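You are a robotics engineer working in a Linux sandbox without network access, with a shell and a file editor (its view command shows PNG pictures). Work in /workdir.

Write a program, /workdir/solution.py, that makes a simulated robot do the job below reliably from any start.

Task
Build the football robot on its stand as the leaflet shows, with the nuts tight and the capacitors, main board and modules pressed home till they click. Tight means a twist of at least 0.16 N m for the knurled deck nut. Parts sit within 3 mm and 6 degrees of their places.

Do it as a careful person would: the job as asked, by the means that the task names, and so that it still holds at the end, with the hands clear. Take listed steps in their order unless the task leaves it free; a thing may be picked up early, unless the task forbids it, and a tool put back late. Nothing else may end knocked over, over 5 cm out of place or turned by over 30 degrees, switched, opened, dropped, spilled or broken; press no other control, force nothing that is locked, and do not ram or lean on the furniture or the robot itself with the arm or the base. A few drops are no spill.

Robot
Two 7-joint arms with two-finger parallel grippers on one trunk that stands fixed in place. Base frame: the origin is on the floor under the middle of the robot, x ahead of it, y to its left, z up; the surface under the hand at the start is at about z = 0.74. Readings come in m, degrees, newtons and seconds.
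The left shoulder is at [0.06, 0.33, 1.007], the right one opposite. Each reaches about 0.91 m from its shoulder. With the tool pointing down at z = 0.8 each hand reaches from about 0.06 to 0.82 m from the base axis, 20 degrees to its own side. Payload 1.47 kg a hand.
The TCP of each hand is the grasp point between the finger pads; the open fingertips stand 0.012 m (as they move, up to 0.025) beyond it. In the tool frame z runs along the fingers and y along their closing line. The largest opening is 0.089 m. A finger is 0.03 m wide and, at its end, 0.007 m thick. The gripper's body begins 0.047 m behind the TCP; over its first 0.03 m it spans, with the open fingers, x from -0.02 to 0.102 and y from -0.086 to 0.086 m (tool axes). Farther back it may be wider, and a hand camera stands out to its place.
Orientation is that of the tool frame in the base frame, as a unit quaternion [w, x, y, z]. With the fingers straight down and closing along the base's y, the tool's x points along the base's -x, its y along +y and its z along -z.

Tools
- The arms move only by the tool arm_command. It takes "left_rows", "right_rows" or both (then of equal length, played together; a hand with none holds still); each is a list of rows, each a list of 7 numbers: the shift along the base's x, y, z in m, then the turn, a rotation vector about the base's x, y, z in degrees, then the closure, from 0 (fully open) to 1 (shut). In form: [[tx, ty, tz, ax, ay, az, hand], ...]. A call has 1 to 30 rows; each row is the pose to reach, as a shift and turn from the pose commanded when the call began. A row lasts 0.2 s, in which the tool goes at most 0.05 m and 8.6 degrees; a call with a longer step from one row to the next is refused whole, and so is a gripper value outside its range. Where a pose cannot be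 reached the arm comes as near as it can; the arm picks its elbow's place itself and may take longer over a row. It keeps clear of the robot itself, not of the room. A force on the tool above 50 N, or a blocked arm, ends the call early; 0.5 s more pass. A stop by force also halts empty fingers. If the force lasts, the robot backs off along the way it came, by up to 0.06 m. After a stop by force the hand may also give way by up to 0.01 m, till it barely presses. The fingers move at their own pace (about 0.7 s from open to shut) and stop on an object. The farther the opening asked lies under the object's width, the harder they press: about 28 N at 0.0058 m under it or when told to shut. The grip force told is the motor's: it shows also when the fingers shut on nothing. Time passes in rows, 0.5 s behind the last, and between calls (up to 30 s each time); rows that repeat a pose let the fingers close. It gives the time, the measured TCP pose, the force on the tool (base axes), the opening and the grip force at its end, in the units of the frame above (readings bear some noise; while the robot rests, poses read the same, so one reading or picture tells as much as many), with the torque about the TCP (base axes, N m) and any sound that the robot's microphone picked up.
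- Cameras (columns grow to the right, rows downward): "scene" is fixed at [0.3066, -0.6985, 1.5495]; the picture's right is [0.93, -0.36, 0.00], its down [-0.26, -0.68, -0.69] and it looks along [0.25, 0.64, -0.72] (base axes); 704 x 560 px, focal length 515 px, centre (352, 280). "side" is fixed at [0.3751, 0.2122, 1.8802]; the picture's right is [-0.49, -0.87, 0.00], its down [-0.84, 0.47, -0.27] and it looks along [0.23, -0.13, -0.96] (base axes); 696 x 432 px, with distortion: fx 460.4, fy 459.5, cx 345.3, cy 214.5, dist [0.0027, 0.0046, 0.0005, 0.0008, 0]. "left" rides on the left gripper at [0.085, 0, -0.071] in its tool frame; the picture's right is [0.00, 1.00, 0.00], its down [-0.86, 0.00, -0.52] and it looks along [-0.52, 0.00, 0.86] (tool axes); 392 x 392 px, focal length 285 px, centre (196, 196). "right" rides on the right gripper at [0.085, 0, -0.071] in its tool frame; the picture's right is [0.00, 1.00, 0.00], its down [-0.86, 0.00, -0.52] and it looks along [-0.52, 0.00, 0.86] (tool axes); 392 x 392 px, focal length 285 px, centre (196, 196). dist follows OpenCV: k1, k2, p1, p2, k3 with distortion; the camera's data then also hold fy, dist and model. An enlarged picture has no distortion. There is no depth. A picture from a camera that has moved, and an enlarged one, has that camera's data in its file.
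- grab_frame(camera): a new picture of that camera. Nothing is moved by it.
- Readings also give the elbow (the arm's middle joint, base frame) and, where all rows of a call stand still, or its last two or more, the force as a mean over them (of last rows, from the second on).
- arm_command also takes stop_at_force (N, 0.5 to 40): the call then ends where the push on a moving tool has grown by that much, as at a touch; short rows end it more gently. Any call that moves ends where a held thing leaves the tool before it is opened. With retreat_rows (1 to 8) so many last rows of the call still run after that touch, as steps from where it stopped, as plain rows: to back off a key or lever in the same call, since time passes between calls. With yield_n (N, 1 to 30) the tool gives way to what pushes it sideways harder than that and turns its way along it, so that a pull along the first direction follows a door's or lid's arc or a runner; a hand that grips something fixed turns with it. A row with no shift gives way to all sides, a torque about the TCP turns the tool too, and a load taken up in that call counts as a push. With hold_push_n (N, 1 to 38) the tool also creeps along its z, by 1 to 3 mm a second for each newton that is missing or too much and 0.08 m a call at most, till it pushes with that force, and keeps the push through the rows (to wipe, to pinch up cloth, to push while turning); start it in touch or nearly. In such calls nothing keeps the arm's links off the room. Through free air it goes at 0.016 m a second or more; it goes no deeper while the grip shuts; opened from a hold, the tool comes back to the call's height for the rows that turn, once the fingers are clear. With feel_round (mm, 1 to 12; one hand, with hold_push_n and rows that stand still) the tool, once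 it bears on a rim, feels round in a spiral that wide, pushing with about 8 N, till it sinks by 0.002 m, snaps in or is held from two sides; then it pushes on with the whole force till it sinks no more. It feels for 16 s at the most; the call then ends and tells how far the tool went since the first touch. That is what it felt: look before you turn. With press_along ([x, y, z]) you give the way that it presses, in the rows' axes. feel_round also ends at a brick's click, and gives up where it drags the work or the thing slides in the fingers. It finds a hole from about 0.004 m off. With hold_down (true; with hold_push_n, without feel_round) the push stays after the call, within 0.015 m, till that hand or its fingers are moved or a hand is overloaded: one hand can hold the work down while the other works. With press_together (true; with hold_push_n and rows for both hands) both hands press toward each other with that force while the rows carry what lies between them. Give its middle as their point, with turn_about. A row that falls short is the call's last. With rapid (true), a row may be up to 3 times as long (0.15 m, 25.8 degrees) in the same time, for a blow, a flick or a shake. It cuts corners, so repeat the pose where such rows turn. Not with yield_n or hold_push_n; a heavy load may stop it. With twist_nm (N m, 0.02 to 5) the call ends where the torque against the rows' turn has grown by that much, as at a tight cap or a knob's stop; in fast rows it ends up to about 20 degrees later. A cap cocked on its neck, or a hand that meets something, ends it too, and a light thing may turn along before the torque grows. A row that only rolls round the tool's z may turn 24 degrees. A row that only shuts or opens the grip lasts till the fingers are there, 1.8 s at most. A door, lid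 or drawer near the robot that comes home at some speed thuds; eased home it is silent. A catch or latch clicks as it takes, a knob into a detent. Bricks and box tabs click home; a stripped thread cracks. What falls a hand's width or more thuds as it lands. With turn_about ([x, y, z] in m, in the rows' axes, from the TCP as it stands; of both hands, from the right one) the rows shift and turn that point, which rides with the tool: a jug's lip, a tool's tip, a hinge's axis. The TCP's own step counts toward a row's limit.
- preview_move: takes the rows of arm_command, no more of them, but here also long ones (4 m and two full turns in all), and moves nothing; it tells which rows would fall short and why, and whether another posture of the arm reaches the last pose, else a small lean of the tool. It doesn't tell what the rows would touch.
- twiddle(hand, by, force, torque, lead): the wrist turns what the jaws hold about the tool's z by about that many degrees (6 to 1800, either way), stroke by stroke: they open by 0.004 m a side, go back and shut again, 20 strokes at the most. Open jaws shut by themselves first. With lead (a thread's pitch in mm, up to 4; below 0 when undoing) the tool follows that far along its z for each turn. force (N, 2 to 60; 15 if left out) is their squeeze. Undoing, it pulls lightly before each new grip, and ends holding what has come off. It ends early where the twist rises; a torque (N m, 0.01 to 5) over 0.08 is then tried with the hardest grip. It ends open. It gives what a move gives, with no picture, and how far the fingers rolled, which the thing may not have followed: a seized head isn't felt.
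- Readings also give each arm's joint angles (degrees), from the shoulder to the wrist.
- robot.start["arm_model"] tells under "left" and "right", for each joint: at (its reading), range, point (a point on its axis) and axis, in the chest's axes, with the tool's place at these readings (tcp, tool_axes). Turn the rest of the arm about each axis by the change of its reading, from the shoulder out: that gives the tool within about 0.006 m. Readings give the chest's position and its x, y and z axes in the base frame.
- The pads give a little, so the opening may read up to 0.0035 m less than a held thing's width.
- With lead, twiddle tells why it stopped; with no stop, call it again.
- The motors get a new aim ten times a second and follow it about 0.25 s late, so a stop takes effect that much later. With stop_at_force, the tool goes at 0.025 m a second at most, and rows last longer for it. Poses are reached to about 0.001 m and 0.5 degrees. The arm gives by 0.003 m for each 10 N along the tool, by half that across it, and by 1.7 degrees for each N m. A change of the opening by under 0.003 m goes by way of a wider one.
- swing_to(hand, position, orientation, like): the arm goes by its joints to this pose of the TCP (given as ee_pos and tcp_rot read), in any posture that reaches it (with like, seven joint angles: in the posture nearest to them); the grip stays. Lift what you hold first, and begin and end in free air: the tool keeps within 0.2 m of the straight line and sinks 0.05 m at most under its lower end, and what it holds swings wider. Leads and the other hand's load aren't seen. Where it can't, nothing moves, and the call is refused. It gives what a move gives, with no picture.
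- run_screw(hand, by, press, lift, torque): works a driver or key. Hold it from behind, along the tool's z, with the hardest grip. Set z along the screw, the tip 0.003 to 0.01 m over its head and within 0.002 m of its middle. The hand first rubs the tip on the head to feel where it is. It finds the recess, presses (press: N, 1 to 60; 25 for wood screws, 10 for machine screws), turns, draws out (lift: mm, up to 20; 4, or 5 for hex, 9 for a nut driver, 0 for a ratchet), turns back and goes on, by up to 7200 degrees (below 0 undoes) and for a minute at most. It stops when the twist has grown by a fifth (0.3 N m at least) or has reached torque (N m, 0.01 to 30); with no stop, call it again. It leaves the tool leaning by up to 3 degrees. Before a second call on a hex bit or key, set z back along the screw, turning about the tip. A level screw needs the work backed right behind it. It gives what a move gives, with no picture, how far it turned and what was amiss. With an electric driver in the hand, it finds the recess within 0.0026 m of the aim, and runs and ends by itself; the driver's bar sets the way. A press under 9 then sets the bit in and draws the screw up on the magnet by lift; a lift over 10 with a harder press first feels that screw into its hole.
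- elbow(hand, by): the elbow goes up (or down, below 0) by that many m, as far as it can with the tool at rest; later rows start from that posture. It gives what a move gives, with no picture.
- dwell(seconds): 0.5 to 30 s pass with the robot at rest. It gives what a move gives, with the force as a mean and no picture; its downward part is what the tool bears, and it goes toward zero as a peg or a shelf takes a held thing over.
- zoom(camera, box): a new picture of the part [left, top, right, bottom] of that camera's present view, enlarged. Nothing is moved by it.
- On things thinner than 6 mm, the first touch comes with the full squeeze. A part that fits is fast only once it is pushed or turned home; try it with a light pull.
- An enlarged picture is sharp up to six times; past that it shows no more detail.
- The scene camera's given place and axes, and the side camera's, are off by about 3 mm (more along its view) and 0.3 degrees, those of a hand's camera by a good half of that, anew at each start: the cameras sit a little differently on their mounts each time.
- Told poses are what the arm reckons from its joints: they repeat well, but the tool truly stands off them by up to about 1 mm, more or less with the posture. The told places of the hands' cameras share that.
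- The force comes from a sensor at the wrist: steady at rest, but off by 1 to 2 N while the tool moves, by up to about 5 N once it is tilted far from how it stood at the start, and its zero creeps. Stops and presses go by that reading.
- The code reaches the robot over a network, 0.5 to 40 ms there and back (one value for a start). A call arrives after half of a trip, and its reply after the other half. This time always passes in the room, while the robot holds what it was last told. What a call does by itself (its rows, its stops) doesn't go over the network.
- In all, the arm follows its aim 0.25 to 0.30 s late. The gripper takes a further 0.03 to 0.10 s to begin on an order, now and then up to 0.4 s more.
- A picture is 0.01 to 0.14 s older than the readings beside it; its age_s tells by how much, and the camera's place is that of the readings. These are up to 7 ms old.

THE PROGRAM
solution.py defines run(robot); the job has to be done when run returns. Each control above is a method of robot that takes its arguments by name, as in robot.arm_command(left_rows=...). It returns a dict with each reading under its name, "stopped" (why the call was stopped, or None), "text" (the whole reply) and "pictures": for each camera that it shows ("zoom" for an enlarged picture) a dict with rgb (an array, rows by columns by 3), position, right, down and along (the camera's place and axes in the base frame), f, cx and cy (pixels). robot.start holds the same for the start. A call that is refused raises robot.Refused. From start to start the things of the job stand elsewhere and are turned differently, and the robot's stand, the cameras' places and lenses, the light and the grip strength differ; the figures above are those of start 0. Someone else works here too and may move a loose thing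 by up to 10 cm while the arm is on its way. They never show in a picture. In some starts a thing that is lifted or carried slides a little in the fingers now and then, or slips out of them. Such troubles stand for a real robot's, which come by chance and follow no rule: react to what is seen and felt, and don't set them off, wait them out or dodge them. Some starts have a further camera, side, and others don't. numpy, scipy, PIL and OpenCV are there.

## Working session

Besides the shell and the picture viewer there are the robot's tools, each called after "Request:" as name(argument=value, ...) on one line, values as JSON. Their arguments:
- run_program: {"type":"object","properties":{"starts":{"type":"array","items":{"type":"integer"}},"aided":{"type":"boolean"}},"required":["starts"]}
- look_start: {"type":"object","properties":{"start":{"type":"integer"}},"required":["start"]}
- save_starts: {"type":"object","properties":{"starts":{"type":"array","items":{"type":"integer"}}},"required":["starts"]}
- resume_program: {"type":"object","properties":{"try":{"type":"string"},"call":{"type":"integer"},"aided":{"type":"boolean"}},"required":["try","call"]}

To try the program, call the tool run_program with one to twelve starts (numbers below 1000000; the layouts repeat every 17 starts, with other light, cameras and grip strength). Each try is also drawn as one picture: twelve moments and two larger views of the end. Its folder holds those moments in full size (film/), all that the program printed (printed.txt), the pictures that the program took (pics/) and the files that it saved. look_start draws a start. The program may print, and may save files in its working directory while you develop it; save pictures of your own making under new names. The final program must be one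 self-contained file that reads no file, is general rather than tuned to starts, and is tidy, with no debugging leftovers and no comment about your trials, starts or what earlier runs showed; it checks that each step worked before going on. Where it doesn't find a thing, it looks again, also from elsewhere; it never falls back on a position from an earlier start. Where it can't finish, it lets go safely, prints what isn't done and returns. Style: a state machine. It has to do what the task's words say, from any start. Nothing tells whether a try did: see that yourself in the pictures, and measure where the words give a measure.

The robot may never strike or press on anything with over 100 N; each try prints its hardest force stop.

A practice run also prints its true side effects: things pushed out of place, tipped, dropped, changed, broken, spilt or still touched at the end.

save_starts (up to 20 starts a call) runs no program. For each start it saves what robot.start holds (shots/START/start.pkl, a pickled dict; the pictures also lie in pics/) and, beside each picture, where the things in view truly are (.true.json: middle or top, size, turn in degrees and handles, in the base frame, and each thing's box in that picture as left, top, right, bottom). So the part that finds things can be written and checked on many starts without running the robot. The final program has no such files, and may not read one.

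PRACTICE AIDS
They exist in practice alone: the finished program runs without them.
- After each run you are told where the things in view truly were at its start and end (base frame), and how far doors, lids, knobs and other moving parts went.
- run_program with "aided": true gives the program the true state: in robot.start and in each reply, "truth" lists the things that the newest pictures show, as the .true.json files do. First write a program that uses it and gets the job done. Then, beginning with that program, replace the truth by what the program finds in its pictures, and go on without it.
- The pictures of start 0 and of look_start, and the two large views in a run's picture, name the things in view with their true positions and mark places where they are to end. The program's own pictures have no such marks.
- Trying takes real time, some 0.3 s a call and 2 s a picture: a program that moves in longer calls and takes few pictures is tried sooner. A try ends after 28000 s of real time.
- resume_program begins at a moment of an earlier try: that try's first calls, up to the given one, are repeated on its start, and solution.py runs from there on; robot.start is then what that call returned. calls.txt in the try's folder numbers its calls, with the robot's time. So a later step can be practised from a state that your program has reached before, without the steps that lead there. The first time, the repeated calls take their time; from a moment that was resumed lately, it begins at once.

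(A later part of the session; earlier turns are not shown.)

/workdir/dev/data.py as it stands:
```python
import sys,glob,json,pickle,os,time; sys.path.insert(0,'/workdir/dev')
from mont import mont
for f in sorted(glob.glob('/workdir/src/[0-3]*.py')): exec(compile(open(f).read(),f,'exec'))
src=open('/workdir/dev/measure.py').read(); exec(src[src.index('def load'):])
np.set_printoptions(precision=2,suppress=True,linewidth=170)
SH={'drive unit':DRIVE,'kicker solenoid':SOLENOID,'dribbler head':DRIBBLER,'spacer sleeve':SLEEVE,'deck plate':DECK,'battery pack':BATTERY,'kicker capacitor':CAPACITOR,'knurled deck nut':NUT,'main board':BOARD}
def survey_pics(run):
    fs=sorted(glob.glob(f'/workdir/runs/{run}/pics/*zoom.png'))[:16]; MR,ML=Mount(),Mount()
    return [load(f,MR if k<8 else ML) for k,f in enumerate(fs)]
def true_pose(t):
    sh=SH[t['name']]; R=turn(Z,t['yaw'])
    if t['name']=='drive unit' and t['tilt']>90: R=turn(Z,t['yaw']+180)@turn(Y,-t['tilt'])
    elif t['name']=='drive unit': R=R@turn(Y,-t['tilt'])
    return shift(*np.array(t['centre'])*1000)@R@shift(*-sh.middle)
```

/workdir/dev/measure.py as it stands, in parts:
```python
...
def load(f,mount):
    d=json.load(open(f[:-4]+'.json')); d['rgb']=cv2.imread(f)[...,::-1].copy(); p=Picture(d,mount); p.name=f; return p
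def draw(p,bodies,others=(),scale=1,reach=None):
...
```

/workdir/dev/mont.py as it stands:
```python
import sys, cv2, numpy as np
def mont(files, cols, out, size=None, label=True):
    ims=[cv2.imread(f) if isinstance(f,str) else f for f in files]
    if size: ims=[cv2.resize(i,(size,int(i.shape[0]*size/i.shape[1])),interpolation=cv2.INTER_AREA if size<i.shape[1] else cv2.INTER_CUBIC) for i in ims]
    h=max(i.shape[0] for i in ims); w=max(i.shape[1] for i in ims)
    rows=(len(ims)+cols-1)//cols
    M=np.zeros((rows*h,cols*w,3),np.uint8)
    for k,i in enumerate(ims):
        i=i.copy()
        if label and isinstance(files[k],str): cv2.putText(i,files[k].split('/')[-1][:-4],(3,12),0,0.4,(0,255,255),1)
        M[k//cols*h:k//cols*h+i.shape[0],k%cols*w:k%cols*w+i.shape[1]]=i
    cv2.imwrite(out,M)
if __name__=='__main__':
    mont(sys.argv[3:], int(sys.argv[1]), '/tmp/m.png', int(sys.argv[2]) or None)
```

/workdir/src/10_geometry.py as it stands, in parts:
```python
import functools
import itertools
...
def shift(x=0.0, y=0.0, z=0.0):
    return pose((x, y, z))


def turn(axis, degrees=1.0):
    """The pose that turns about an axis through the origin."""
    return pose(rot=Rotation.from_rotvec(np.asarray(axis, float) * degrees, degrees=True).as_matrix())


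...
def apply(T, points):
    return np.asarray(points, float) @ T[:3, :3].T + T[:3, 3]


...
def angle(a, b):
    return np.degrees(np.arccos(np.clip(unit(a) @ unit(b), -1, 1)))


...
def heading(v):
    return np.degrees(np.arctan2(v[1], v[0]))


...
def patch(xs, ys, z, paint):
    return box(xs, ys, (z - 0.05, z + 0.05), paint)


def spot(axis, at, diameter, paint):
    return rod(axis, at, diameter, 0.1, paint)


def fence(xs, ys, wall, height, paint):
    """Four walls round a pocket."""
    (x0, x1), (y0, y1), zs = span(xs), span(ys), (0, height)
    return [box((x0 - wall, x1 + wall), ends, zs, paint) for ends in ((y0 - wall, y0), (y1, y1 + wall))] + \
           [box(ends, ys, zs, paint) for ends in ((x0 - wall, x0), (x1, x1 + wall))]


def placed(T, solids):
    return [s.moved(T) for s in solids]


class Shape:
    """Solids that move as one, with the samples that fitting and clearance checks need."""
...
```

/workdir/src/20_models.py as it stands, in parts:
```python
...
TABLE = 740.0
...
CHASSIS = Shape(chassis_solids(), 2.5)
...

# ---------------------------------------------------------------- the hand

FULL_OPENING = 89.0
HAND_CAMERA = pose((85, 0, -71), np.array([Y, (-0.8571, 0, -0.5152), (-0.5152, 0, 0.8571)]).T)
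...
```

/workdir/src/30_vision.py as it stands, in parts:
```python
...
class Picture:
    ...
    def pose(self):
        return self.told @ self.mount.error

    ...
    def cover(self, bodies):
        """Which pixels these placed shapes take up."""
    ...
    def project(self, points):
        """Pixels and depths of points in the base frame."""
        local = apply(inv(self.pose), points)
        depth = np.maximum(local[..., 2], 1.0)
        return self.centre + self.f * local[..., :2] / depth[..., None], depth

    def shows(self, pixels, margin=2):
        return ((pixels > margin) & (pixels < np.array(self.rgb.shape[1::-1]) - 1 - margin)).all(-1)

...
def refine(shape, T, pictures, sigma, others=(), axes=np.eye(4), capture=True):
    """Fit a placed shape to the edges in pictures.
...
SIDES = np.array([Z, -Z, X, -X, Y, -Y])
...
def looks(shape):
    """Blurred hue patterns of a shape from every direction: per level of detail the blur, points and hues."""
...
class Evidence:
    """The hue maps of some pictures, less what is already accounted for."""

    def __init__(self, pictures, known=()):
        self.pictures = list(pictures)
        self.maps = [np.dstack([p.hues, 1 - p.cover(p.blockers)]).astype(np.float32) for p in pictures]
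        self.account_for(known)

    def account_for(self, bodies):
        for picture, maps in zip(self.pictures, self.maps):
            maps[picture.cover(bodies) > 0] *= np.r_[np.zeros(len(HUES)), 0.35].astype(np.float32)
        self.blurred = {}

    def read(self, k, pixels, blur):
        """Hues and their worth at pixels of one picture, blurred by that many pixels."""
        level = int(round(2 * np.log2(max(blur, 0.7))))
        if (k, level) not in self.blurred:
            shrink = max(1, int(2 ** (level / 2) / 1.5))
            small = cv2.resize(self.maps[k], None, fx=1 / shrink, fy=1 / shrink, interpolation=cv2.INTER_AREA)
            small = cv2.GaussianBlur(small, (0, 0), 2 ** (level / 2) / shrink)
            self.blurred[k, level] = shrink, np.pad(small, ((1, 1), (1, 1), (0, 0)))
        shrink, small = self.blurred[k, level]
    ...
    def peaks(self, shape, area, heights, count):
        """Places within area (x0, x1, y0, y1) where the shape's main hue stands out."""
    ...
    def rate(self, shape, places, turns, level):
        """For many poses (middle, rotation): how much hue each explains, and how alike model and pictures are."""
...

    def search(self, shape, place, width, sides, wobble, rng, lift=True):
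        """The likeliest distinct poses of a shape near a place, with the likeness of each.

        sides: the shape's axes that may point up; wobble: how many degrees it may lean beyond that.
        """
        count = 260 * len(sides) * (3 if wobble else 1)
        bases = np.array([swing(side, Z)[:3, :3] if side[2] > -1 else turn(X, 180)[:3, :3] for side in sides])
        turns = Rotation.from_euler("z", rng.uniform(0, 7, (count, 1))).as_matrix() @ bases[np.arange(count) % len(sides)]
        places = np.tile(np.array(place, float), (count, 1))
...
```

View /tmp/m.png

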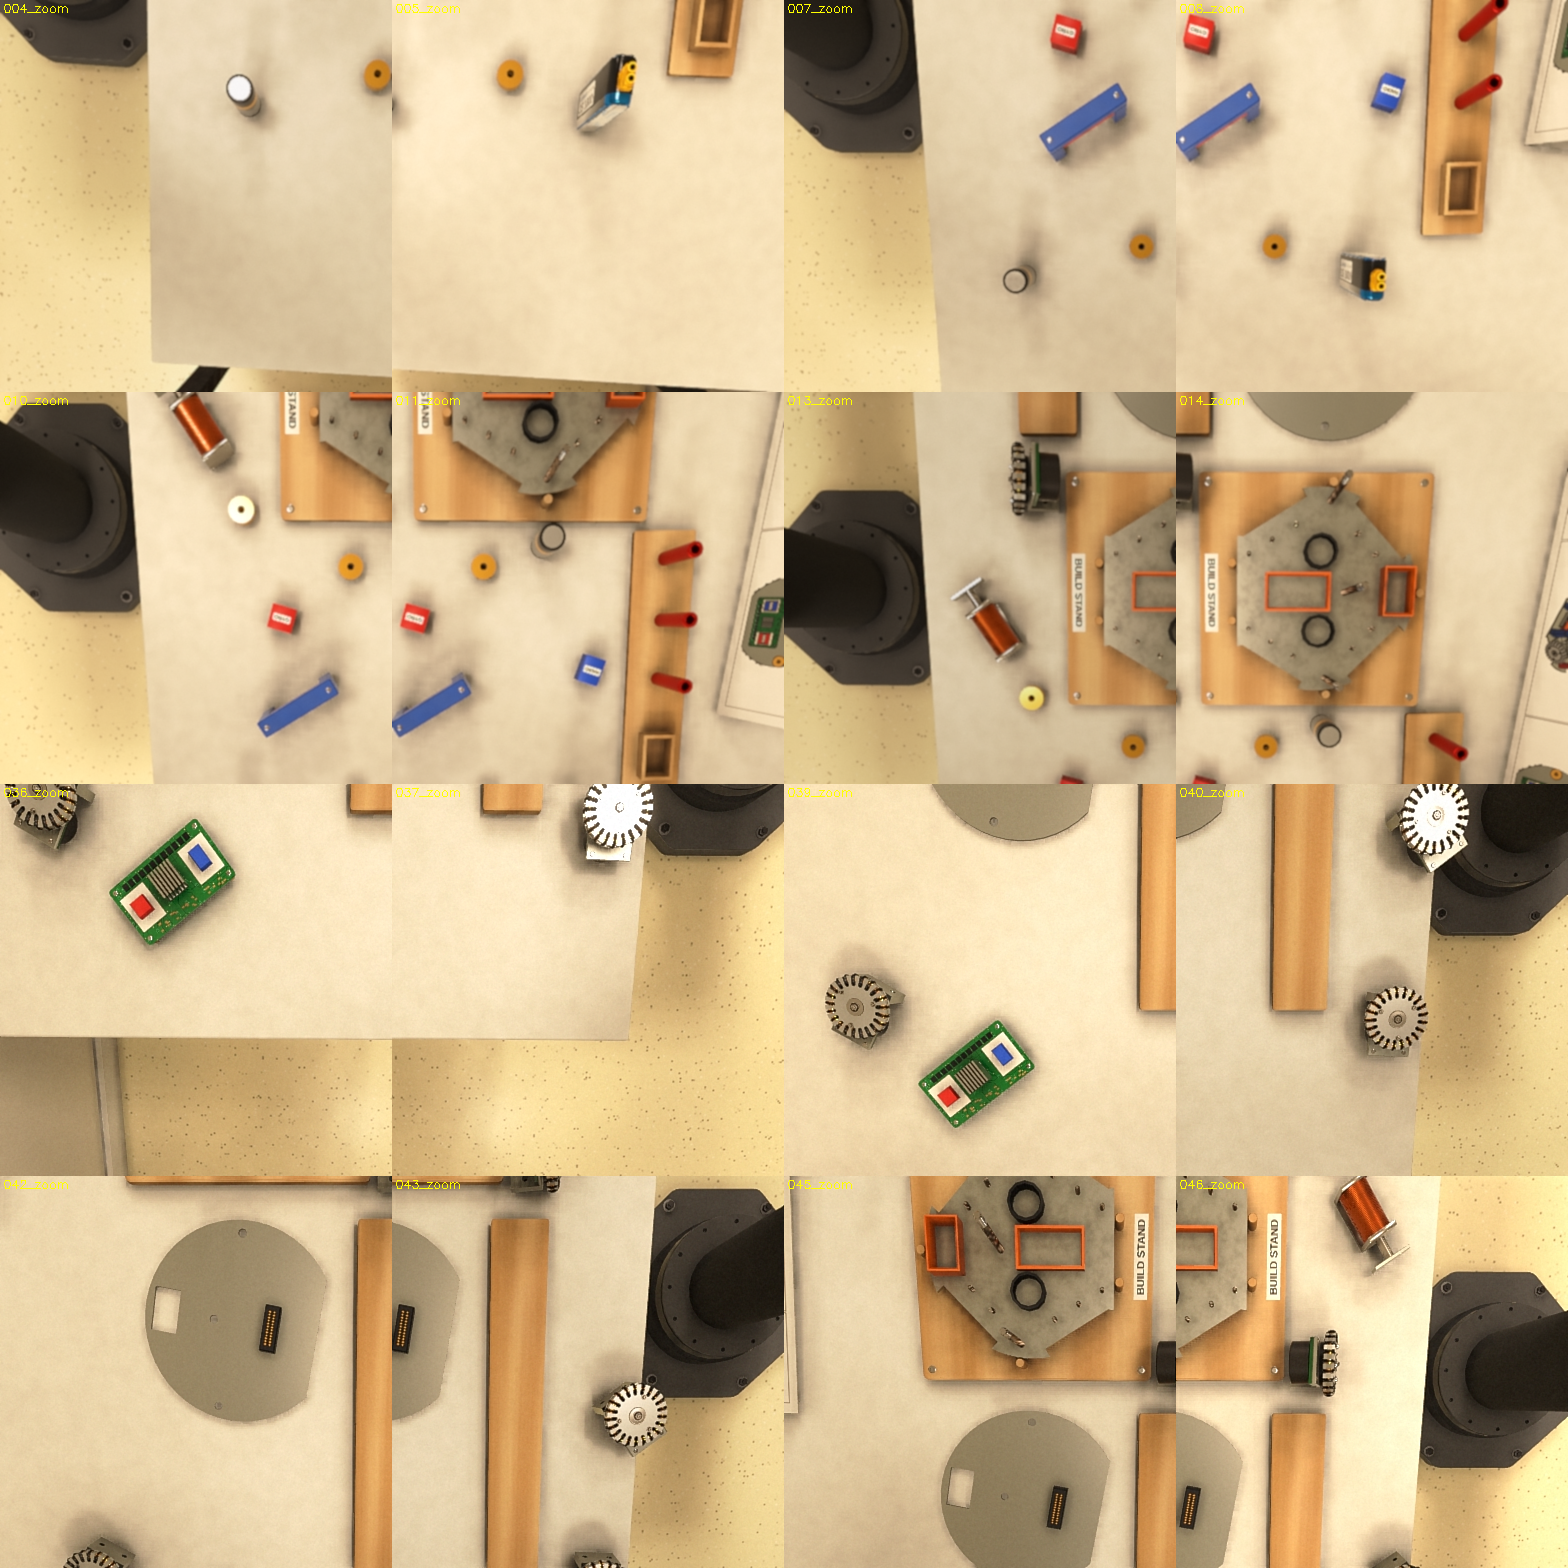

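```bash
cd /workdir && python - <<'E'
s=open('src/20_models.py').read()
add='''RAIL = Shape([box(325, 50, (0, 11.5), "wood", 0.5)], 5)
RACK = Shape([box(250, 56, (0, 9), "wood", 0.5)] + placed(shift(82, 0, 9), fence(38, 23, 3, 16, "wood")), 5)
LEAFLET = Shape(placed(turn(X, 55.5), [box(420, (0, 297), (-3, 0), "table"), patch((-200, 45), (268, 290), 0, "print")]
                       + [spot(Z, (x, y, 0), 60, "print") for x in (-160, -80, -2, 75, 155) for y in (125, 210)]
                       + [spot(Z, (x, 45, 0), size, "print") for x, size in ((-155, 35), (-40, 65), (120, 65))]), 8)
'''
s=s.replace('''

# ---------------------------------------------------------------- the hand''',add+'''

# ---------------------------------------------------------------- the hand''')
open('src/20_models.py','w').write(s)
E
cat > dev/t_search.py <<'E'
exec(open('/workdir/dev/data.py').read())
def white(pics):
    for m in {id(p.mount):p.mount for p in pics}.values():
        g=np.array([[x,y,TABLE] for x in range(420,720,10) for y in range(-500,500,10)]); c=[]
        for p in pics:
            if p.mount is m:
                uv,_=p.project(g); uv=uv[p.shows(uv)].astype(int); c.append(p.rgb[uv[:,1],uv[:,0]])
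        m.white=np.median(np.concatenate(c),0)
rng=np.random.default_rng(0)
for run in sys.argv[1:]:
    pics=survey_pics(run); white(pics)
    t=time.time(); ev=Evidence(pics); print('hues',time.time()-t)
    for name,shape,area in (('chassis',CHASSIS,(480,700,-170,170)),('rail',RAIL,(350,850,-600,600)),('rack',RACK,(350,850,-600,600))):
        t=time.time(); looks(shape); t1=time.time()
        res=[]
        for pk in ev.peaks(shape,area,[TABLE+10],3):
            res+=ev.search(shape,pk,25,SIDES[:1],0,rng,lift=False)[:2]
        res.sort(key=lambda r:-r[1]); t2=time.time()
        T,q=refine(shape,res[0][0],pics,(5,5,1,.3,.3,3))
        print(run,name,[round(r[1],2) for r in res],res[0][0][:3,3],heading(res[0][0][:3,0]),'->',T[:3,3],round(heading(T[:3,0]),2),round(q,2),'t %.1f %.1f %.1f'%(t1-t,t2-t1,time.time()-t2))
        ev.account_for([(shape,T)])
E
python dev/t_search.py 007_start0 007_start1 007_start2 007_start4 007_start5 007_start7
```

```text
hues 0.7497048377990723
007_start0 chassis [np.float64(0.94), np.float64(0.94), np.float64(0.94), np.float64(0.92), np.float64(0.91), np.float64(0.91)] [637.6  -53.96 767.3 ] -90.35477993519059 -> [635.63 -51.89 765.92] -89.95 0.43 t 3.3 1.0 0.5
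007_start0 rail [np.float64(0.99), np.float64(0.99), np.float64(0.99), np.float64(0.98), np.float64(0.84), np.float64(0.82)] [515.72 242.39 740.  ] -90.31608636139592 -> [520.16 243.89 740.67] -90.01 0.51 t 0.2 0.6 0.1
007_start0 rack [np.float64(0.96), np.float64(0.96), np.float64(0.96), np.float64(0.96), np.float64(0.95), np.float64(0.95)] [ 760.2  -290.26  740.  ] -88.20911282788192 -> [ 761.15 -289.49  739.16] -88.51 0.58 t 0.5 0.4 0.1
hues 0.6678023338317871
007_start1 chassis [np.float64(0.94), np.float64(0.94), np.float64(0.93), np.float64(0.92), np.float64(0.91), np.float64(0.91)] [533.6  -99.73 767.3 ] -91.16583359573649 -> [ 533.62 -102.77  769.43] -90.4 0.52 t 0.0 1.1 0.5
007_start1 rail [np.float64(0.99), np.float64(0.99), np.float64(0.89), np.float64(0.89), np.float64(0.89), np.float64(0.88)] [411.83 198.35 740.  ] -90.85195698385029 -> [414.1  194.62 740.73] -90.22 0.39 t 0.0 0.6 0.1
007_start1 rack [np.float64(0.97), np.float64(0.97), np.float64(0.97), np.float64(0.96), np.float64(0.63), np.float64(0.62)] [ 609.29 -358.7   740.  ] -77.13691955630445 -> [ 606.71 -358.09  739.81] -77.76 0.34 t 0.0 0.6 0.1
hues 0.5834200382232666
007_start2 chassis [np.float64(0.9), np.float64(0.88), np.float64(0.87), np.float64(0.87), np.float64(0.61), np.float64(0.55)] [582.25  53.45 767.3 ] -90.26086842175886 -> [583.5   48.3  768.32] -89.91 0.43 t 0.0 1.2 0.5
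007_start2 rail [np.float64(0.9), np.float64(0.89), np.float64(0.86), np.float64(0.85), np.float64(0.83), np.float64(0.82)] [ 675.52 -698.98  740.  ] -5.438204931868751 -> [ 677.26 -702.96  740.03] -6.71 0.05 t 0.0 0.3 0.0
007_start2 rack [np.float64(0.97), np.float64(0.97), np.float64(0.97), np.float64(0.97), np.float64(0.93), np.float64(0.93)] [ 638.92 -234.32  740.  ] -90.14829597073646 -> [ 638.19 -232.48  740.13] -91.05 0.49 t 0.0 0.4 0.1
hues 0.47945070266723633
007_start4 chassis [np.float64(0.94), np.float64(0.94), np.float64(0.94), np.float64(0.9), np.float64(0.9), np.float64(0.89)] [584.51 -53.76 767.3 ] -89.44054865522503 -> [584.65 -51.96 768.06] -89.87 0.55 t 0.0 0.9 0.5
007_start4 rail [np.float64(0.99), np.float64(0.98), np.float64(0.87), np.float64(0.87), np.float64(0.87), np.float64(0.86)] [463.73 244.01 740.  ] -91.21868203141428 -> [466.16 245.34 739.98] -90.6 0.34 t 0.0 0.4 0.1
007_start4 rack [np.float64(0.96), np.float64(0.96), np.float64(0.96), np.float64(0.96), np.float64(0.94), np.float64(0.89)] [ 695.77 -320.39  740.  ] 90.29754997062798 -> [ 695.8  -319.39  739.63] 89.54 0.52 t 0.0 0.5 0.0
hues 0.46866607666015625
007_start5 chassis [np.float64(0.94), np.float64(0.94), np.float64(0.94), np.float64(0.92), np.float64(0.92), np.float64(0.91)] [ 537.37 -101.11  767.3 ] -90.4596754163909 -> [ 533.61 -102.86  767.27] -90.04 0.47 t 0.0 1.0 0.5
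007_start5 rail [np.float64(0.88), np.float64(0.88), np.float64(0.88), np.float64(0.86), np.float64(0.86), np.float64(0.86)] [ 605.45 -332.6   740.  ] -88.05651984425447 -> [ 602.18 -326.3   739.64] -87.37 0.27 t 0.0 0.5 0.1
007_start5 rack [np.float64(0.93), np.float64(0.92), np.float64(0.92), np.float64(0.92), np.float64(0.91), np.float64(0.91)] [415.79 169.71 740.  ] 90.75645790371014 -> [415.67 167.06 739.76] 90.41 0.28 t 0.0 0.5 0.1
hues 0.5832312107086182
007_start7 chassis [np.float64(0.92), np.float64(0.9), np.float64(0.84), np.float64(0.79), np.float64(0.75)] [590.69   2.4  767.3 ] 91.0311414650291 -> [587.73   2.65 766.16] 89.87 0.22 t 0.0 1.4 0.6
007_start7 rail [np.float64(0.95), np.float64(0.95), np.float64(0.94), np.float64(0.94), np.float64(0.88), np.float64(0.88)] [490.11 345.87 740.  ] 92.3792534918483 -> [491.72 346.01 739.94] 93.29 0.47 t 0.0 0.6 0.1
007_start7 rack [np.float64(0.96), np.float64(0.96), np.float64(0.8), np.float64(0.79), np.float64(0.79), np.float64(0.78)] [ 660.66 -235.97  740.  ] -100.32776583314076 -> [ 660.38 -236.31  740.68] -99.92 0.39 t 0.0 0.6 0.1
```

```bash
cd /workdir && cat > dev/t_search.py <<'E'
exec(open('/workdir/dev/data.py').read())
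def white(pics):
    for m in {id(p.mount):p.mount for p in pics}.values():
        g=np.array([[x,y,TABLE] for x in range(420,720,10) for y in range(-500,500,10)]); c=[]
        for p in pics:
            if p.mount is m:
                uv,_=p.project(g); uv=uv[p.shows(uv)].astype(int); c.append(p.rgb[uv[:,1],uv[:,0]])
        m.white=np.median(np.concatenate(c),0)
ims=[]
for run,(x,y) in {'007_start0':(635.6,-51.9),'007_start1':(533.6,-102.8),'007_start2':(583.5,48.3),'007_start4':(584.6,-52),'007_start5':(533.6,-102.8),'007_start7':(587.7,2.6)}.items():
    pics=survey_pics(run); white(pics); print(pics[0].mount.white,pics[-1].mount.white)
    gx,gy=np.meshgrid(np.arange(350,-300,-2.),np.arange(720,-720,-2.),indexing='ij'); P=np.stack([gx+x,gy+y,gx*0+TABLE],-1)
    best=np.full(gx.shape,1e9); im=np.zeros(gx.shape+(3,),np.uint8)
    for p in pics:
        uv,_=p.project(P); d=np.linalg.norm(P-p.pose[:3,3],axis=-1); ok=p.shows(uv)&(d<best)
        im[ok]=cv2.remap(p.rgb,uv.astype(np.float32),None,cv2.INTER_LINEAR)[ok][:,::-1]; best[ok]=d[ok]
    cv2.rectangle(im,(35,-5),(685,int((350+243)/2)),(255,0,0),1)
    ims.append(im)
mont(ims,2,'/tmp/m.png')
E
python dev/t_search.py
```

```text
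[221. 198. 162.] [223. 190. 152.]
[217. 176. 147.] [225. 207. 180.]
[218. 200. 163.] [192. 160. 124.]
[210. 181. 147.] [175. 155. 126.]
[213. 174. 142.] [212. 200. 170.]
[217. 188. 151.] [178. 146. 117.]
```

View /tmp/m.png

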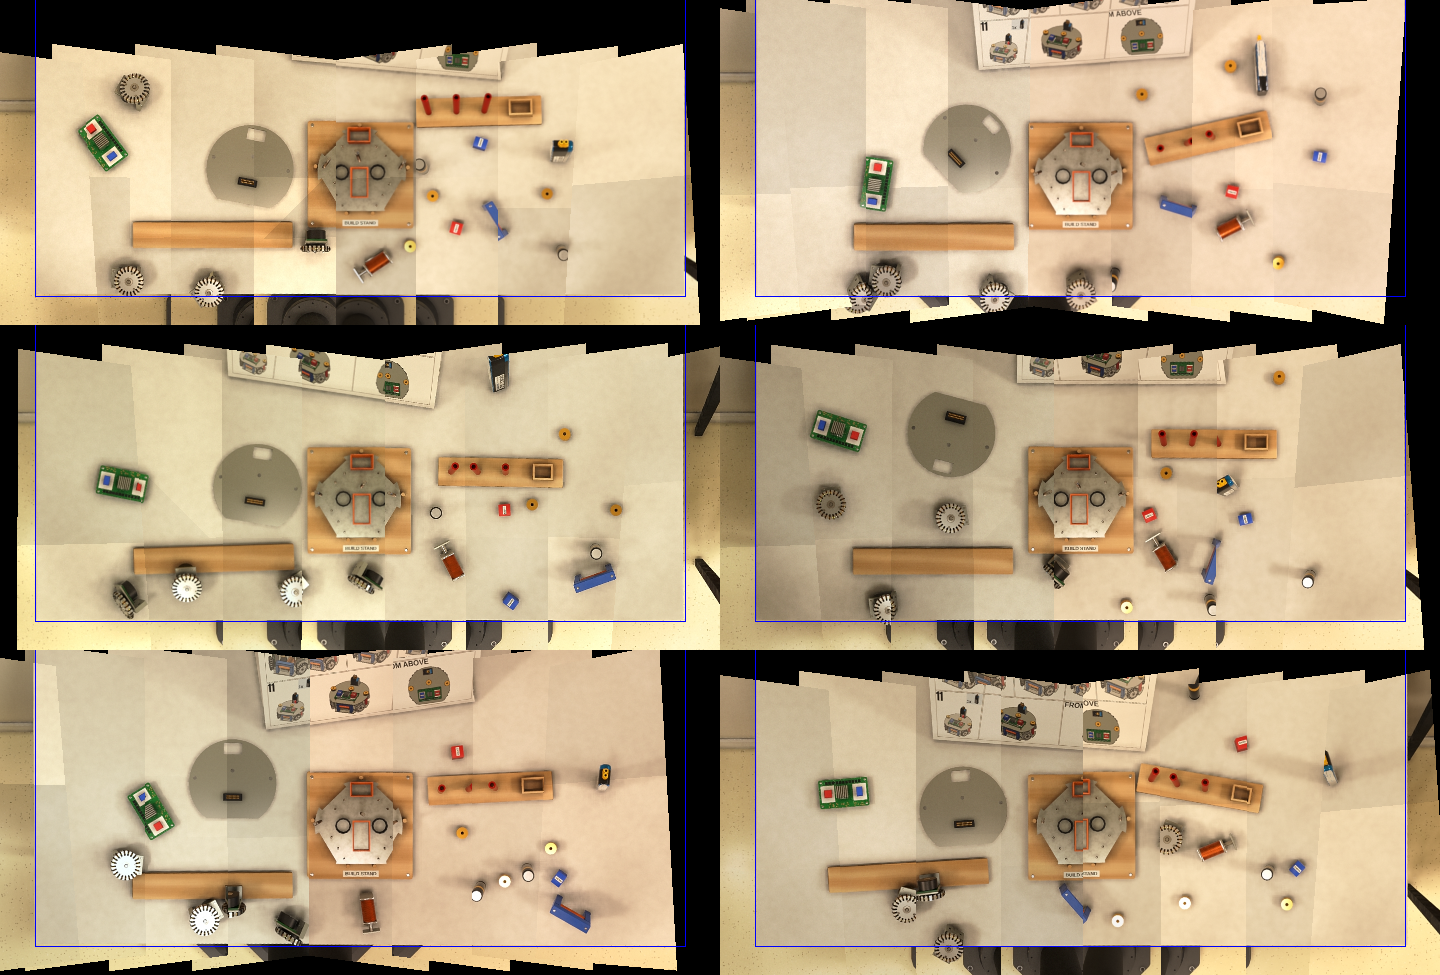

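```bash
cd /workdir && cat > src/35_finding.py <<'E'
# ---------------------------------------------------------------- finding the things on the table

@dataclasses.dataclass(frozen=True, eq=False)
class Kind:
    """What a thing looks like and how it may lie."""
    name: str
    shape: Shape
    count: int = 1
    sides: int = 1          # how many of SIDES may point up
    wobble: float = 0.0     # degrees that it may lean beyond that
    twins: tuple = ()       # turns about its middle that leave it looking much the same
    loose: bool = True


HALF_TURN = (turn(Z, 180),)
KINDS = {kind.name: kind for kind in (
    Kind("chassis", CHASSIS, twins=(turn(Z, 90), turn(Z, 180), turn(Z, 270)), loose=False),
    Kind("leaflet", LEAFLET, loose=False),
    Kind("rack", RACK, twins=HALF_TURN, loose=False),
    Kind("rail", RAIL, loose=False),
    Kind("deck", DECK),
    Kind("board", BOARD, twins=HALF_TURN),
    Kind("dribbler", DRIBBLER, sides=6),
    Kind("solenoid", SOLENOID, sides=4, twins=HALF_TURN),
    Kind("battery", BATTERY, sides=6, twins=HALF_TURN),
    Kind("drive", DRIVE, 4, sides=6, wobble=15),
    Kind("sleeve", SLEEVE, 3, sides=3),
    Kind("capacitor", CAPACITOR, 2, sides=3),
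    Kind("gyro", GYRO, sides=6),
    Kind("radio", RADIO, sides=6, twins=(turn(Z, 90),)),
    Kind("nut", NUT, 3, sides=3))}


def sightings(kind, evidence, places, width, others, rng):
    """The best pose of a kind of thing near each of these places, with its merit; the best come first."""
    shape, found = kind.shape, []
    for place in places:
        guesses = evidence.search(shape, place, width, SIDES[:kind.sides], kind.wobble, rng, kind.loose)
        guesses = [T for T, likeness in guesses[:4] if likeness > 0.8 * guesses[0][1]]
        guesses += [T @ shift(*shape.middle) @ twin @ shift(*-shape.middle) for T in guesses[:1] for twin in kind.twins]
        fits = []
        for T in guesses:
            lean = 1 + kind.wobble / 3
            T, borne = refine(shape, T, evidence.pictures, (width / 4, width / 4, 2, lean, lean, 5), others)
            fits.append((T, borne, evidence.likeness(shape, T)))
        if fits:
            found.append(max(fits, key=lambda fit: fit[1] + fit[2]))
    return sorted(found, key=lambda fit: -fit[1] - fit[2])
E
python - <<'E'
s=open('/workdir/src/10_geometry.py').read()
s=s.replace("import functools","import dataclasses\nimport functools",1); open('/workdir/src/10_geometry.py','w').write(s)
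s=open('/workdir/src/30_vision.py').read()
s=s.replace('''    def search(self''','''    def likeness(self, shape, T):
        return self.rate(shape, apply(T, shape.middle)[None], T[None, :3, :3], 1)[1][0]

    def search(self''')
s=s.replace('''    def account_for(self, bodies):
        for picture, maps in zip(self.pictures, self.maps):
            maps[picture.cover(bodies) > 0] *= np.r_[np.zeros(len(HUES)), 0.35].astype(np.float32)
        self.blurred = {}
''','''    def account_for(self, bodies):
        for picture, maps in zip(self.pictures, self.maps):
            maps[picture.cover(bodies) > 0] *= self.HIDDEN
        self.blurred = {}

    def keep_to(self, area):
        """Discount what lies beside this area (x0, x1, y0, y1) of the table."""
        for picture, maps in zip(self.pictures, self.maps):
            rays, eye = picture.rays(np.indices(maps.shape[1::-1]).T), picture.pose[:3, 3]
            x, y, _ = (eye + rays * (TABLE - eye[2]) / np.minimum(rays[..., 2:], -1e-3)).transpose(2, 0, 1)
            maps[(x < area[0]) | (x > area[1]) | (y < area[2]) | (y > area[3])] *= self.HIDDEN
        self.blurred = {}
''')
s=s.replace('''less what is already accounted for."""
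''','''less what is already accounted for."""

    HIDDEN = np.r_[np.zeros(len(HUES)), 0.35].astype(np.float32)
''')
open('/workdir/src/30_vision.py','w').write(s)
E
cat > dev/t_search.py <<'E'
exec(open('/workdir/dev/data.py').read())
TN={'drive unit':'drive','kicker solenoid':'solenoid','dribbler head':'dribbler','spacer sleeve':'sleeve','deck plate':'deck','battery pack':'battery','kicker capacitor':'capacitor','knurled deck nut':'nut','main board':'board'}
def white(pics):
    for m in {id(p.mount):p.mount for p in pics}.values():
        g=np.array([[x,y,TABLE] for x in range(420,720,10) for y in range(-500,500,10)]); c=[]
        for p in pics:
            if p.mount is m:
                uv,_=p.project(g); uv=uv[p.shows(uv)].astype(int); c.append(p.rgb[uv[:,1],uv[:,0]])
        m.white=np.median(np.concatenate(c),0)
rng=np.random.default_rng(0)
for run in sys.argv[1:]:
    pics=survey_pics(run); white(pics); truth=json.load(open(f'/workdir/runs/{run}/truth.json'))
    ev=Evidence(pics); known=[]; area=(400,800,-300,300); print(run)
    for kind in KINDS.values():
        t=time.time(); sh=kind.shape
        hs=[TABLE+sh.middle[2]] if not kind.loose else TABLE+np.array([0.5,1,1.5])*max(sh.middle[2],10)
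        a=(area[0]-20,area[1],area[2],area[3]) if kind.name!='leaflet' else (750,1000,-300,300)
        fs=sightings(kind,ev,ev.peaks(sh,a,hs,kind.count+2),np.clip(sh.radius/4,6,25),known,rng)
        for k,(T,b,l) in enumerate(fs):
            c=apply(T,sh.middle); tt=[t_ for t_ in truth if TN.get(t_['name'])==kind.name]; e=''
            if tt:
                t_=min(tt,key=lambda t_:np.linalg.norm(np.array(t_['centre'])*1000-c)); e=f"err {c-np.array(t_['centre'])*1000} yaw {t_['yaw']} tilt {t_['tilt']}"
            print(' +' if k<kind.count else '   -',kind.name,c.round(0),'yaw %.0f tilt %.0f'%(heading(T[:3,0]),angle(T[:3,2],Z)),'b %.2f l %.2f'%(b,l),e,'t %.1f'%(time.time()-t) if k==0 else '')
        new=[(sh,f[0]) for f in fs[:kind.count]]; known+=new; ev.account_for(new)
        if kind.name=='chassis': x,y=new[0][1][:2,3]; area=(x-238,x+400,y-700,y+645); ev.keep_to(area)
    pickle.dump([(next(k for k,v in KINDS.items() if v.shape is s),T) for s,T in known],open(f'/tmp/{run}.pkl','wb'))
    mont([draw(p,known) for p in pics],4,f'/tmp/{run}.png')
E
python dev/t_search.py 007_start0 > /tmp/a.txt & python dev/t_search.py 007_start7 > /tmp/b.txt; wait; cat /tmp/a.txt /tmp/b.txt
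```

```text
007_start0
 + chassis [636. -52. 789.] yaw -90 tilt 0 b 0.43 l 0.93  t 26.7
   - chassis [604. 111. 791.] yaw -85 tilt 0 b 0.05 l 0.61  
   - chassis [470.  67. 791.] yaw 118 tilt 0 b 0.05 l 0.51  
 + leaflet [693.  76. 863.] yaw 126 tilt 0 b 0.05 l 0.59  t 4.6
 + rack [ 762. -289.  750.] yaw -88 tilt 0 b 0.58 l 0.96  t 1.9
   - rack [517. 208. 752.] yaw 90 tilt 1 b 0.39 l 0.90  
   - rack [ 848. -315.  752.] yaw -162 tilt 0 b 0.07 l 0.58  
 + rail [ 653. -725.  746.] yaw -0 tilt 0 b 0.54 l 0.72  t 1.5
   - rail [ 677. -725.  745.] yaw 180 tilt 0 b 0.54 l 0.69  
   - rail [ 667. -725.  745.] yaw 180 tilt 0 b 0.55 l 0.68  
 + deck [ 937. -245.  746.] yaw -39 tilt 0 b 0.35 l 0.77 err [ 282.61 -414.42   -0.52] yaw -101.0 tilt 0 t 3.7
   - deck [ 934. -247.  751.] yaw -41 tilt 0 b 0.33 l 0.77 err [ 279.95 -415.55    3.77] yaw -101.0 tilt 0 
   - deck [837. 388. 792.] yaw 163 tilt 0 b 0.08 l 0.49 err [183.18 218.76  45.19] yaw -101.0 tilt 0 
 + board [697. 464. 756.] yaw 37 tilt 0 b 0.74 l 0.93  t 3.9
   - board [683. 508. 756.] yaw -143 tilt 0 b 0.08 l 0.47  
 + dribbler [ 547. -321.  765.] yaw -148 tilt 0 b 0.66 l 0.92 err [ 0.96 -1.25 -2.24] yaw 32.0 tilt 0 t 4.9
   - dribbler [ 547. -321.  765.] yaw -148 tilt 0 b 0.65 l 0.92 err [ 0.99 -1.22 -2.31] yaw 32.0 tilt 0 
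   - dribbler [ 723. -292.  766.] yaw 179 tilt 179 b 0.16 l 0.54 err [177.17  28.09  -0.8 ] yaw 32.0 tilt 0 
 + solenoid [460. -78. 751.] yaw -147 tilt 0 b 0.48 l 0.91 err [ 1.03 -2.44 -3.27] yaw -147.0 tilt 0 t 4.6
   - solenoid [471. -94. 752.] yaw 34 tilt 1 b 0.39 l 0.91 err [ 11.6  -18.34  -2.3 ] yaw -147.0 tilt 0 
 + battery [ 427. -735.  771.] yaw 176 tilt 90 b 0.32 l 0.87 err [-244.47 -289.    -23.76] yaw -90.0 tilt 0 t 4.2
   - battery [ 453. -712.  795.] yaw -7 tilt 0 b 0.20 l 0.91 err [-218.34 -266.31   -0.37] yaw -90.0 tilt 0 
   - battery [513.  35. 794.] yaw -158 tilt 1 b 0.24 l 0.84 err [-157.6   481.14   -0.61] yaw -90.0 tilt 0 
 + drive [792. 402. 759.] yaw 62 tilt 95 b 0.70 l 0.85 err [ 2.12 -1.71  0.32] yaw 60.0 tilt 95 t 20.6
 + drive [884. -94. 762.] yaw 152 tilt 98 b 0.44 l 0.81 err [ 376.47 -135.02   -5.86] yaw 179.0 tilt 13 
 + drive [513.  40. 767.] yaw 178 tilt 20 b 0.31 l 0.89 err [ 4.86 -1.37 -0.85] yaw 179.0 tilt 13 
 + drive [ 479. -721.  776.] yaw -44 tilt 163 b 0.15 l 0.83 err [ -28.6  -762.18    7.81] yaw 179.0 tilt 13 
   - drive [874.  41. 775.] yaw 49 tilt 61 b 0.31 l 0.43 err [365.77   0.34   6.86] yaw 179.0 tilt 13 
   - drive [879.  46. 770.] yaw -32 tilt 65 b 0.23 l 0.43 err [  88.85 -357.72   11.36] yaw 60.0 tilt 95 
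 + sleeve [ 539. -248.  770.] yaw -137 tilt 180 b 0.18 l 0.68 err [-221.14   -5.76   -8.43] yaw -88.0 tilt 0 t 2.8
 + capacitor [774. 406. 770.] yaw 124 tilt 0 b 0.28 l 0.61 err [126.33 582.27   4.93] yaw -56.0 tilt 0 t 2.3
 + gyro [ 531. -244.  747.] yaw -15 tilt 0 b 0.72 l 0.83  t 3.0
 + radio [ 697. -291.  746.] yaw -18 tilt 1 b 0.74 l 0.94  t 3.4
   - radio [ 690. -443.  752.] yaw 156 tilt 90 b 0.18 l 0.41  
   - radio [ 694. -434.  753.] yaw -44 tilt 90 b 0.14 l 0.41  
 + nut [ 598. -425.  752.] yaw 100 tilt 90 b 0.30 l 0.90 err [ 0.45 -1.39  4.9 ] yaw 134.0 tilt 0 t 5.0
 + nut [ 598. -425.  751.] yaw 117 tilt 90 b 0.27 l 0.89 err [ 0.35 -0.89  3.73] yaw 134.0 tilt 0 
 + nut [ 594. -197.  751.] yaw -96 tilt 90 b 0.25 l 0.90 err [ 1.23 -0.84  4.26] yaw 66.0 tilt 0 
   - nut [ 693. -454.  752.] yaw 173 tilt 90 b 0.16 l 0.48 err [ 94.73 -29.61   4.85] yaw 134.0 tilt 0 
   - nut [ 702. -421.  752.] yaw 46 tilt 90 b 0.10 l 0.52 err [103.79   3.07   4.67] yaw 134.0 tilt 0 
007_start7
 + chassis [585.   2. 786.] yaw -88 tilt 1 b 0.30 l 0.94  t 27.5
   - chassis [589.  -0. 788.] yaw -93 tilt 0 b 0.24 l 0.92  
   - chassis [ 578. -171.  790.] yaw 176 tilt 1 b 0.07 l 0.63  
 + leaflet [ 841. -150.  863.] yaw 135 tilt 0 b 0.16 l 0.67  t 5.3
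   - leaflet [896. 188. 863.] yaw -125 tilt 0 b 0.14 l 0.67  
   - leaflet [ 778. -181.  863.] yaw 105 tilt 0 b 0.13 l 0.55  
 + rack [ 660. -237.  757.] yaw -100 tilt 1 b 0.41 l 0.96  t 2.0
   - rack [ 660. -236.  755.] yaw -100 tilt 0 b 0.40 l 0.96  
   - rack [490. 319. 752.] yaw 93 tilt 1 b 0.41 l 0.92  
 + rail [ 644. -811.  746.] yaw -84 tilt 0 b 0.13 l 0.76  t 1.3
   - rail [ 651. -809.  746.] yaw -79 tilt 0 b 0.10 l 0.77  
   - rail [ 600. -812.  746.] yaw 75 tilt 0 b 0.08 l 0.79  
 + deck [909.  18. 746.] yaw 71 tilt 0 b 0.41 l 0.73 err [ 279.97 -216.99   -0.57] yaw -86.0 tilt 0 t 3.0
   - deck [928.  11. 747.] yaw 55 tilt 0 b 0.37 l 0.71 err [ 298.86 -224.2    -0.49] yaw -86.0 tilt 0 
   - deck [ 793. -725.  747.] yaw -173 tilt 0 b 0.11 l 0.71 err [ 163.59 -960.15   -0.4 ] yaw -86.0 tilt 0 
 + board [651. 476. 752.] yaw 95 tilt 0 b 0.75 l 0.94  t 4.6
   - board [648. 507. 753.] yaw 95 tilt 1 b 0.35 l 0.65  
 + dribbler [439.  15. 765.] yaw 41 tilt 0 b 0.46 l 0.91 err [-1.08  1.69 -2.48] yaw 41.0 tilt 0 t 3.8
   - dribbler [ 495. -420.  777.] yaw -78 tilt 90 b 0.15 l 0.54 err [  54.51 -432.62   10.33] yaw 41.0 tilt 0 
 + solenoid [ 542. -266.  755.] yaw 22 tilt 1 b 0.52 l 0.88 err [1.98 1.65 0.67] yaw 22.0 tilt 0 t 3.8
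   - solenoid [778. 130. 753.] yaw -36 tilt 180 b 0.27 l 0.57 err [238.04 397.98  -0.51] yaw 22.0 tilt 0 
 + battery [887. 212. 795.] yaw 52 tilt 180 b 0.47 l 0.76 err [205.03 710.94  -0.37] yaw -164.0 tilt 0 t 2.2
   - battery [ 787. -668.  749.] yaw 90 tilt 90 b 0.35 l 0.86 err [ 105.18 -168.73  -45.71] yaw -164.0 tilt 0 
   - battery [ 772. -668.  749.] yaw -90 tilt 90 b 0.28 l 0.86 err [  89.96 -168.92  -45.86] yaw -164.0 tilt 0 
 + drive [889. 177. 765.] yaw 39 tilt 103 b 0.40 l 0.77 err [ 413.67 -121.73  -11.19] yaw -173.0 tilt 0 t 17.8
 + drive [886. 171. 772.] yaw -118 tilt 80 b 0.31 l 0.84 err [ 411.49 -127.99   -4.36] yaw -173.0 tilt 0 
 + drive [884. 188. 771.] yaw 166 tilt 97 b 0.30 l 0.74 err [ 409.07 -111.21   -5.42] yaw -173.0 tilt 0 
 + drive [ 779. -668.  772.] yaw -18 tilt 157 b 0.12 l 0.81 err [ 218.9  -491.03   13.38] yaw -21.0 tilt 95 
   - drive [ 842. -672.  762.] yaw 58 tilt 85 b 0.06 l 0.84 err [ 282.48 -495.1     3.4 ] yaw -21.0 tilt 95 
   - drive [ 765. -673.  770.] yaw 7 tilt 110 b 0.08 l 0.81 err [ 205.07 -496.11   10.53] yaw -21.0 tilt 95 
 + sleeve [ 738. -319.  769.] yaw -82 tilt 180 b 0.18 l 0.71 err [ 81.96 -74.07  -9.46] yaw -100.0 tilt 0 t 1.8
 + capacitor [ 848. -226.  767.] yaw 31 tilt 0 b 0.50 l 0.96 err [ 2.97 -0.56  1.93] yaw 101.0 tilt 0 t 4.1
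 + capacitor [ 848. -226.  767.] yaw 52 tilt 0 b 0.50 l 0.96 err [ 2.9  -0.61  2.  ] yaw 101.0 tilt 0 
   - capacitor [887. 215. 765.] yaw 1 tilt 180 b 0.47 l 0.55 err [ 42.13 440.18   0.1 ] yaw 101.0 tilt 0 
   - capacitor [ 853. -661.  765.] yaw 107 tilt 180 b 0.07 l 0.83 err [   7.71 -436.02   -0.1 ] yaw 101.0 tilt 0 
 + gyro [ 747. -318.  749.] yaw 106 tilt 0 b 0.75 l 0.76  t 1.6
 + radio [ 503. -430.  748.] yaw 45 tilt 1 b 0.74 l 0.97  t 3.4
   - radio [ 503. -430.  748.] yaw 45 tilt 1 b 0.74 l 0.97  
 + nut [ 437. -208.  751.] yaw -135 tilt 90 b 0.23 l 0.68 err [ 3.18 -1.58  3.99] yaw 81.0 tilt 0 t 5.3
 + nut [402. -67. 752.] yaw -98 tilt 90 b 0.24 l 0.67 err [1.77 3.65 4.75] yaw -153.0 tilt 0 
 + nut [ 438. -208.  750.] yaw 88 tilt 90 b 0.23 l 0.65 err [ 3.88 -1.99  3.27] yaw 81.0 tilt 0 
   - nut [ 714. -483.  751.] yaw 103 tilt 90 b 0.19 l 0.47 err [282.46 -74.48   3.59] yaw -24.0 tilt 0 
```

```bash
cd /workdir && cat runs/007_start0/printed.txt | cut -c1-600 | head -30; cat runs/007_start0/pics/004_zoom.json; python - <<'E'
import pickle
d=pickle.load(open('shots/0/start.pkl','rb'))
print(d.keys()); print(d['text'][:1500]); print({k:v for k,v in d['pictures']['left'].items() if k!='rgb'})
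for h in ('left','right'):
  print(h,[ (j['at'],j['range']) for j in d['arm_model'][h]['joints']] if 'joints' in d['arm_model'][h] else d['arm_model'][h])
E
```

```text
short right [ 0.57  -0.631  1.104] [-90.  20.   0.] [0.02  3.572] [-26.3, 51.3, -50.8, 22.8, 56.9, 126.2, -130.9]
0 [ 0.2 -0.4  0.2] [0.001, 0.708, 0.707, 0.001] [-0.1, -0.4, 0.1] 13.9
0.0002 [ 0.2 -0.4  0.2] [0.001, 0.708, 0.707, 0.001] [0.0, -0.2, 0.2] 14.9
0.0002 [ 0.2 -0.4  0.2] [0.001, 0.708, 0.707, 0.001] [-0.2, -0.3, -0.1] 15.8
0.0002 [ 0.2 -0.4  0.2] [0.001, 0.708, 0.707, 0.001] [0.1, -0.4, -0.2] 16.7
0.0005 [ 1.1 -0.5  0.2] [0.001, 0.708, 0.707, 0.001] [-0.1, -0.4, 0.1] 17.7
-0.0005 [ 0.2 -0.3  0.3] [0.001, 0.708, 0.706, 0.001] [0.0, -0.4, 0.1] 18.6
-0.0002 [ 0.2 -0.2  0.3] [0.001, 0.708, 0.706, 0.001] [0.1, -0.3, -0.1] 19.5
-0.0002 [ 0.2 -0.2  0.3] [0.001, 0.708, 0.706, 0.001] [0.1, -0.3, -0.2] 20.5
0.001 [ 1.2 -0.2  0.1] [0.001, 0.708, 0.706, 0.001] [0.0, -0.1, 0.2] 21.4
-0.001 [ 0.3 -0.1  0.3] [0.001, 0.708, 0.706, 0.001] [0.1, -0.2, 0.0] 22.3
0.003 [2.8 0.2 0.4] [0.001, 0.708, 0.707, 0.001] [-0.1, 0.0, -0.1] 23.3
0 [2.7 0.  0.3] [0.001, 0.708, 0.706, 0.001] [0.2, 0.3, -0.1] 24.2
0 [2.7 0.  0.3] [0.001, 0.708, 0.706, 0.001] [0.3, 0.0, -0.2] 25.1
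{'stopped': None, 'text': 'every row is in reach', 'every row is in reach': '', 'pictures': {}}
short left [0.57  0.631 1.104] [90. 20.  0.] [0.012 1.087] [-31.5, 50.9, -36.8, 19.7, 47.0, 124.5, -125.7]
{"position": [0.561, -0.5562, 1.195], "right": [0.998, 0.0625, 0.003], "down": [0.0606, -0.977, 0.2046], "along": [0.0157, -0.204, -0.9788], "f": 473.6, "cx": 325.6, "cy": 325.6, "age_s": 0.024}dict_keys(['stopped', 'text', 'time', 'left_ee_pos', 'left_tcp_rot', 'left_wrist_force', 'left_wrist_torque', 'left_opening', 'left_finger_force', 'left_joint angles', 'left_elbow', 'right_ee_pos', 'right_tcp_rot', 'right_wrist_force', 'right_wrist_torque', 'right_opening', 'right_finger_force', 'right_joint angles', 'right_elbow', 'chest position', 'chest axes', 'pictures', 'arm_model'])
time: 0.0
left_ee_pos: [0.3557, 0.1637, 1.1087]
left_tcp_rot: [-0.001, 0.0, 1.0, 0.001]
left_wrist_force: [0.0, 0.0, 0.0]
left_wrist_torque: [0.0, 0.0, 0.0]
left_opening: 0.0888
left_finger_force: 0.0
left_joint angles: [61.1, -29.1, -23.0, 118.4, -10.9, 88.9, -139.0]
left_elbow: [0.0291, 0.428, 1.2861]
right_ee_pos: [0.4403, -0.1408, 1.034]
right_tcp_rot: [0.0, 0.0, 1.0, -0.001]
right_wrist_force: [0.0, 0.0, 0.0]
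right_wrist_torque: [0.0, 0.0, 0.0]
right_opening: 0.0888
right_finger_force: 0.1
right_joint angles: [83.4, -17.3, -50.2, 116.7, -13.7, 75.1, -141.8]
right_elbow: [0.0941, -0.389, 1.2971]
chest position: [0.0, 0.0, 1.007]
chest axes: [[1.0, -0.0002, 0.0], [0.0002, 1.0, 0.0], [0.0, 0.0, 1.0]]
{'position': array([0.2717, 0.1627, 1.1787]), 'right': array([-0.0013,  1.    ,  0.    ]), 'down': array([0.8571, 0.001 , 0.5152]), 'along': array([ 5.152e-01,  7.000e-04, -8.571e-01]), 'f': 285.1, 'cx': 196.0, 'cy': 196.0, 'age_s': 0.038}
left {'at': [61.06, -29.14, -22.95, 118.35, -10.93, 88.95, -139.01], 'range': [[-175.0, 175.0], [-116.0, 118.0], [-175.0, 175.0], [-3.0, 181.0], [-175.0, 175.0], [-95.0, 178.0], [-175.0, 175.0]], 'point': [[0.06, 0.33, 0.0], [0.06, 0.33, 0.0], [-0.009, 0.4549, 0.2559], [0.0293, 0.4278, 0.2795], [0.2986, 0.2133, 0.3486], [0.2986, 0.2133, 0.3486], [0.3559, 0.1636, 0.2515]], 'axis': [[0.0, 0.0, -1.0], [0.8751, 0.4839, 0.0], [0.2356, -0.4261, -0.8734], [0.641, 0.7437, -0.1899], [-0.7548, 0.6557, 0.0202], [0.6558, 0.7549, -0.0003], [0.0016, -0.0009, 1.0]], 'slides': [False, False, False, False, False, False, False], 'tcp': [0.3556, 0.1637, 0.1017], 'tool_axes': [[-1.0, -0.0001, 0.0016], [-0.0001, 1.0, 0.0009], [-0.0016, 0.0009, -1.0]]}
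right {'at': [83.41, -17.32, -50.2, 116.71, -13.73, 75.07, -141.85], 'range': [[-175.0, 175.0], [-116.0, 118.0], [-175.0, 175.0], [-3.0, 181.0], [-175.0, 175.0], [-95.0, 178.0], [-175.0, 175.0]], 'point': [[0.06, -0.33, 0.0], [0.06, -0.33, 0.0], [0.05, -0.4166, 0.2797], [0.0937, -0.3894, 0.2897], [0.3806, -0.1875, 0.2738], [0.3806, -0.1875, 0.2738], [0.4403, -0.1406, 0.1767]], 'axis': [[0.0, 0.0, 1.0], [-0.9934, 0.1147, 0.0], [-0.0341, -0.2957, 0.9547], [-0.5518, 0.802, 0.2287], [0.7597, 0.5965, -0.2589], [-0.6177, 0.7864, -0.0006], [-0.0006, -0.0013, -1.0]], 'slides': [False, False, False, False, False, False, False], 'tcp': [0.4402, -0.1408, 0.0269], 'tool_axes': [[-1.0, 0.0, 0.0006], [0.0, 1.0, -0.0013], [-0.0006, -0.0013, -1.0]]}
```

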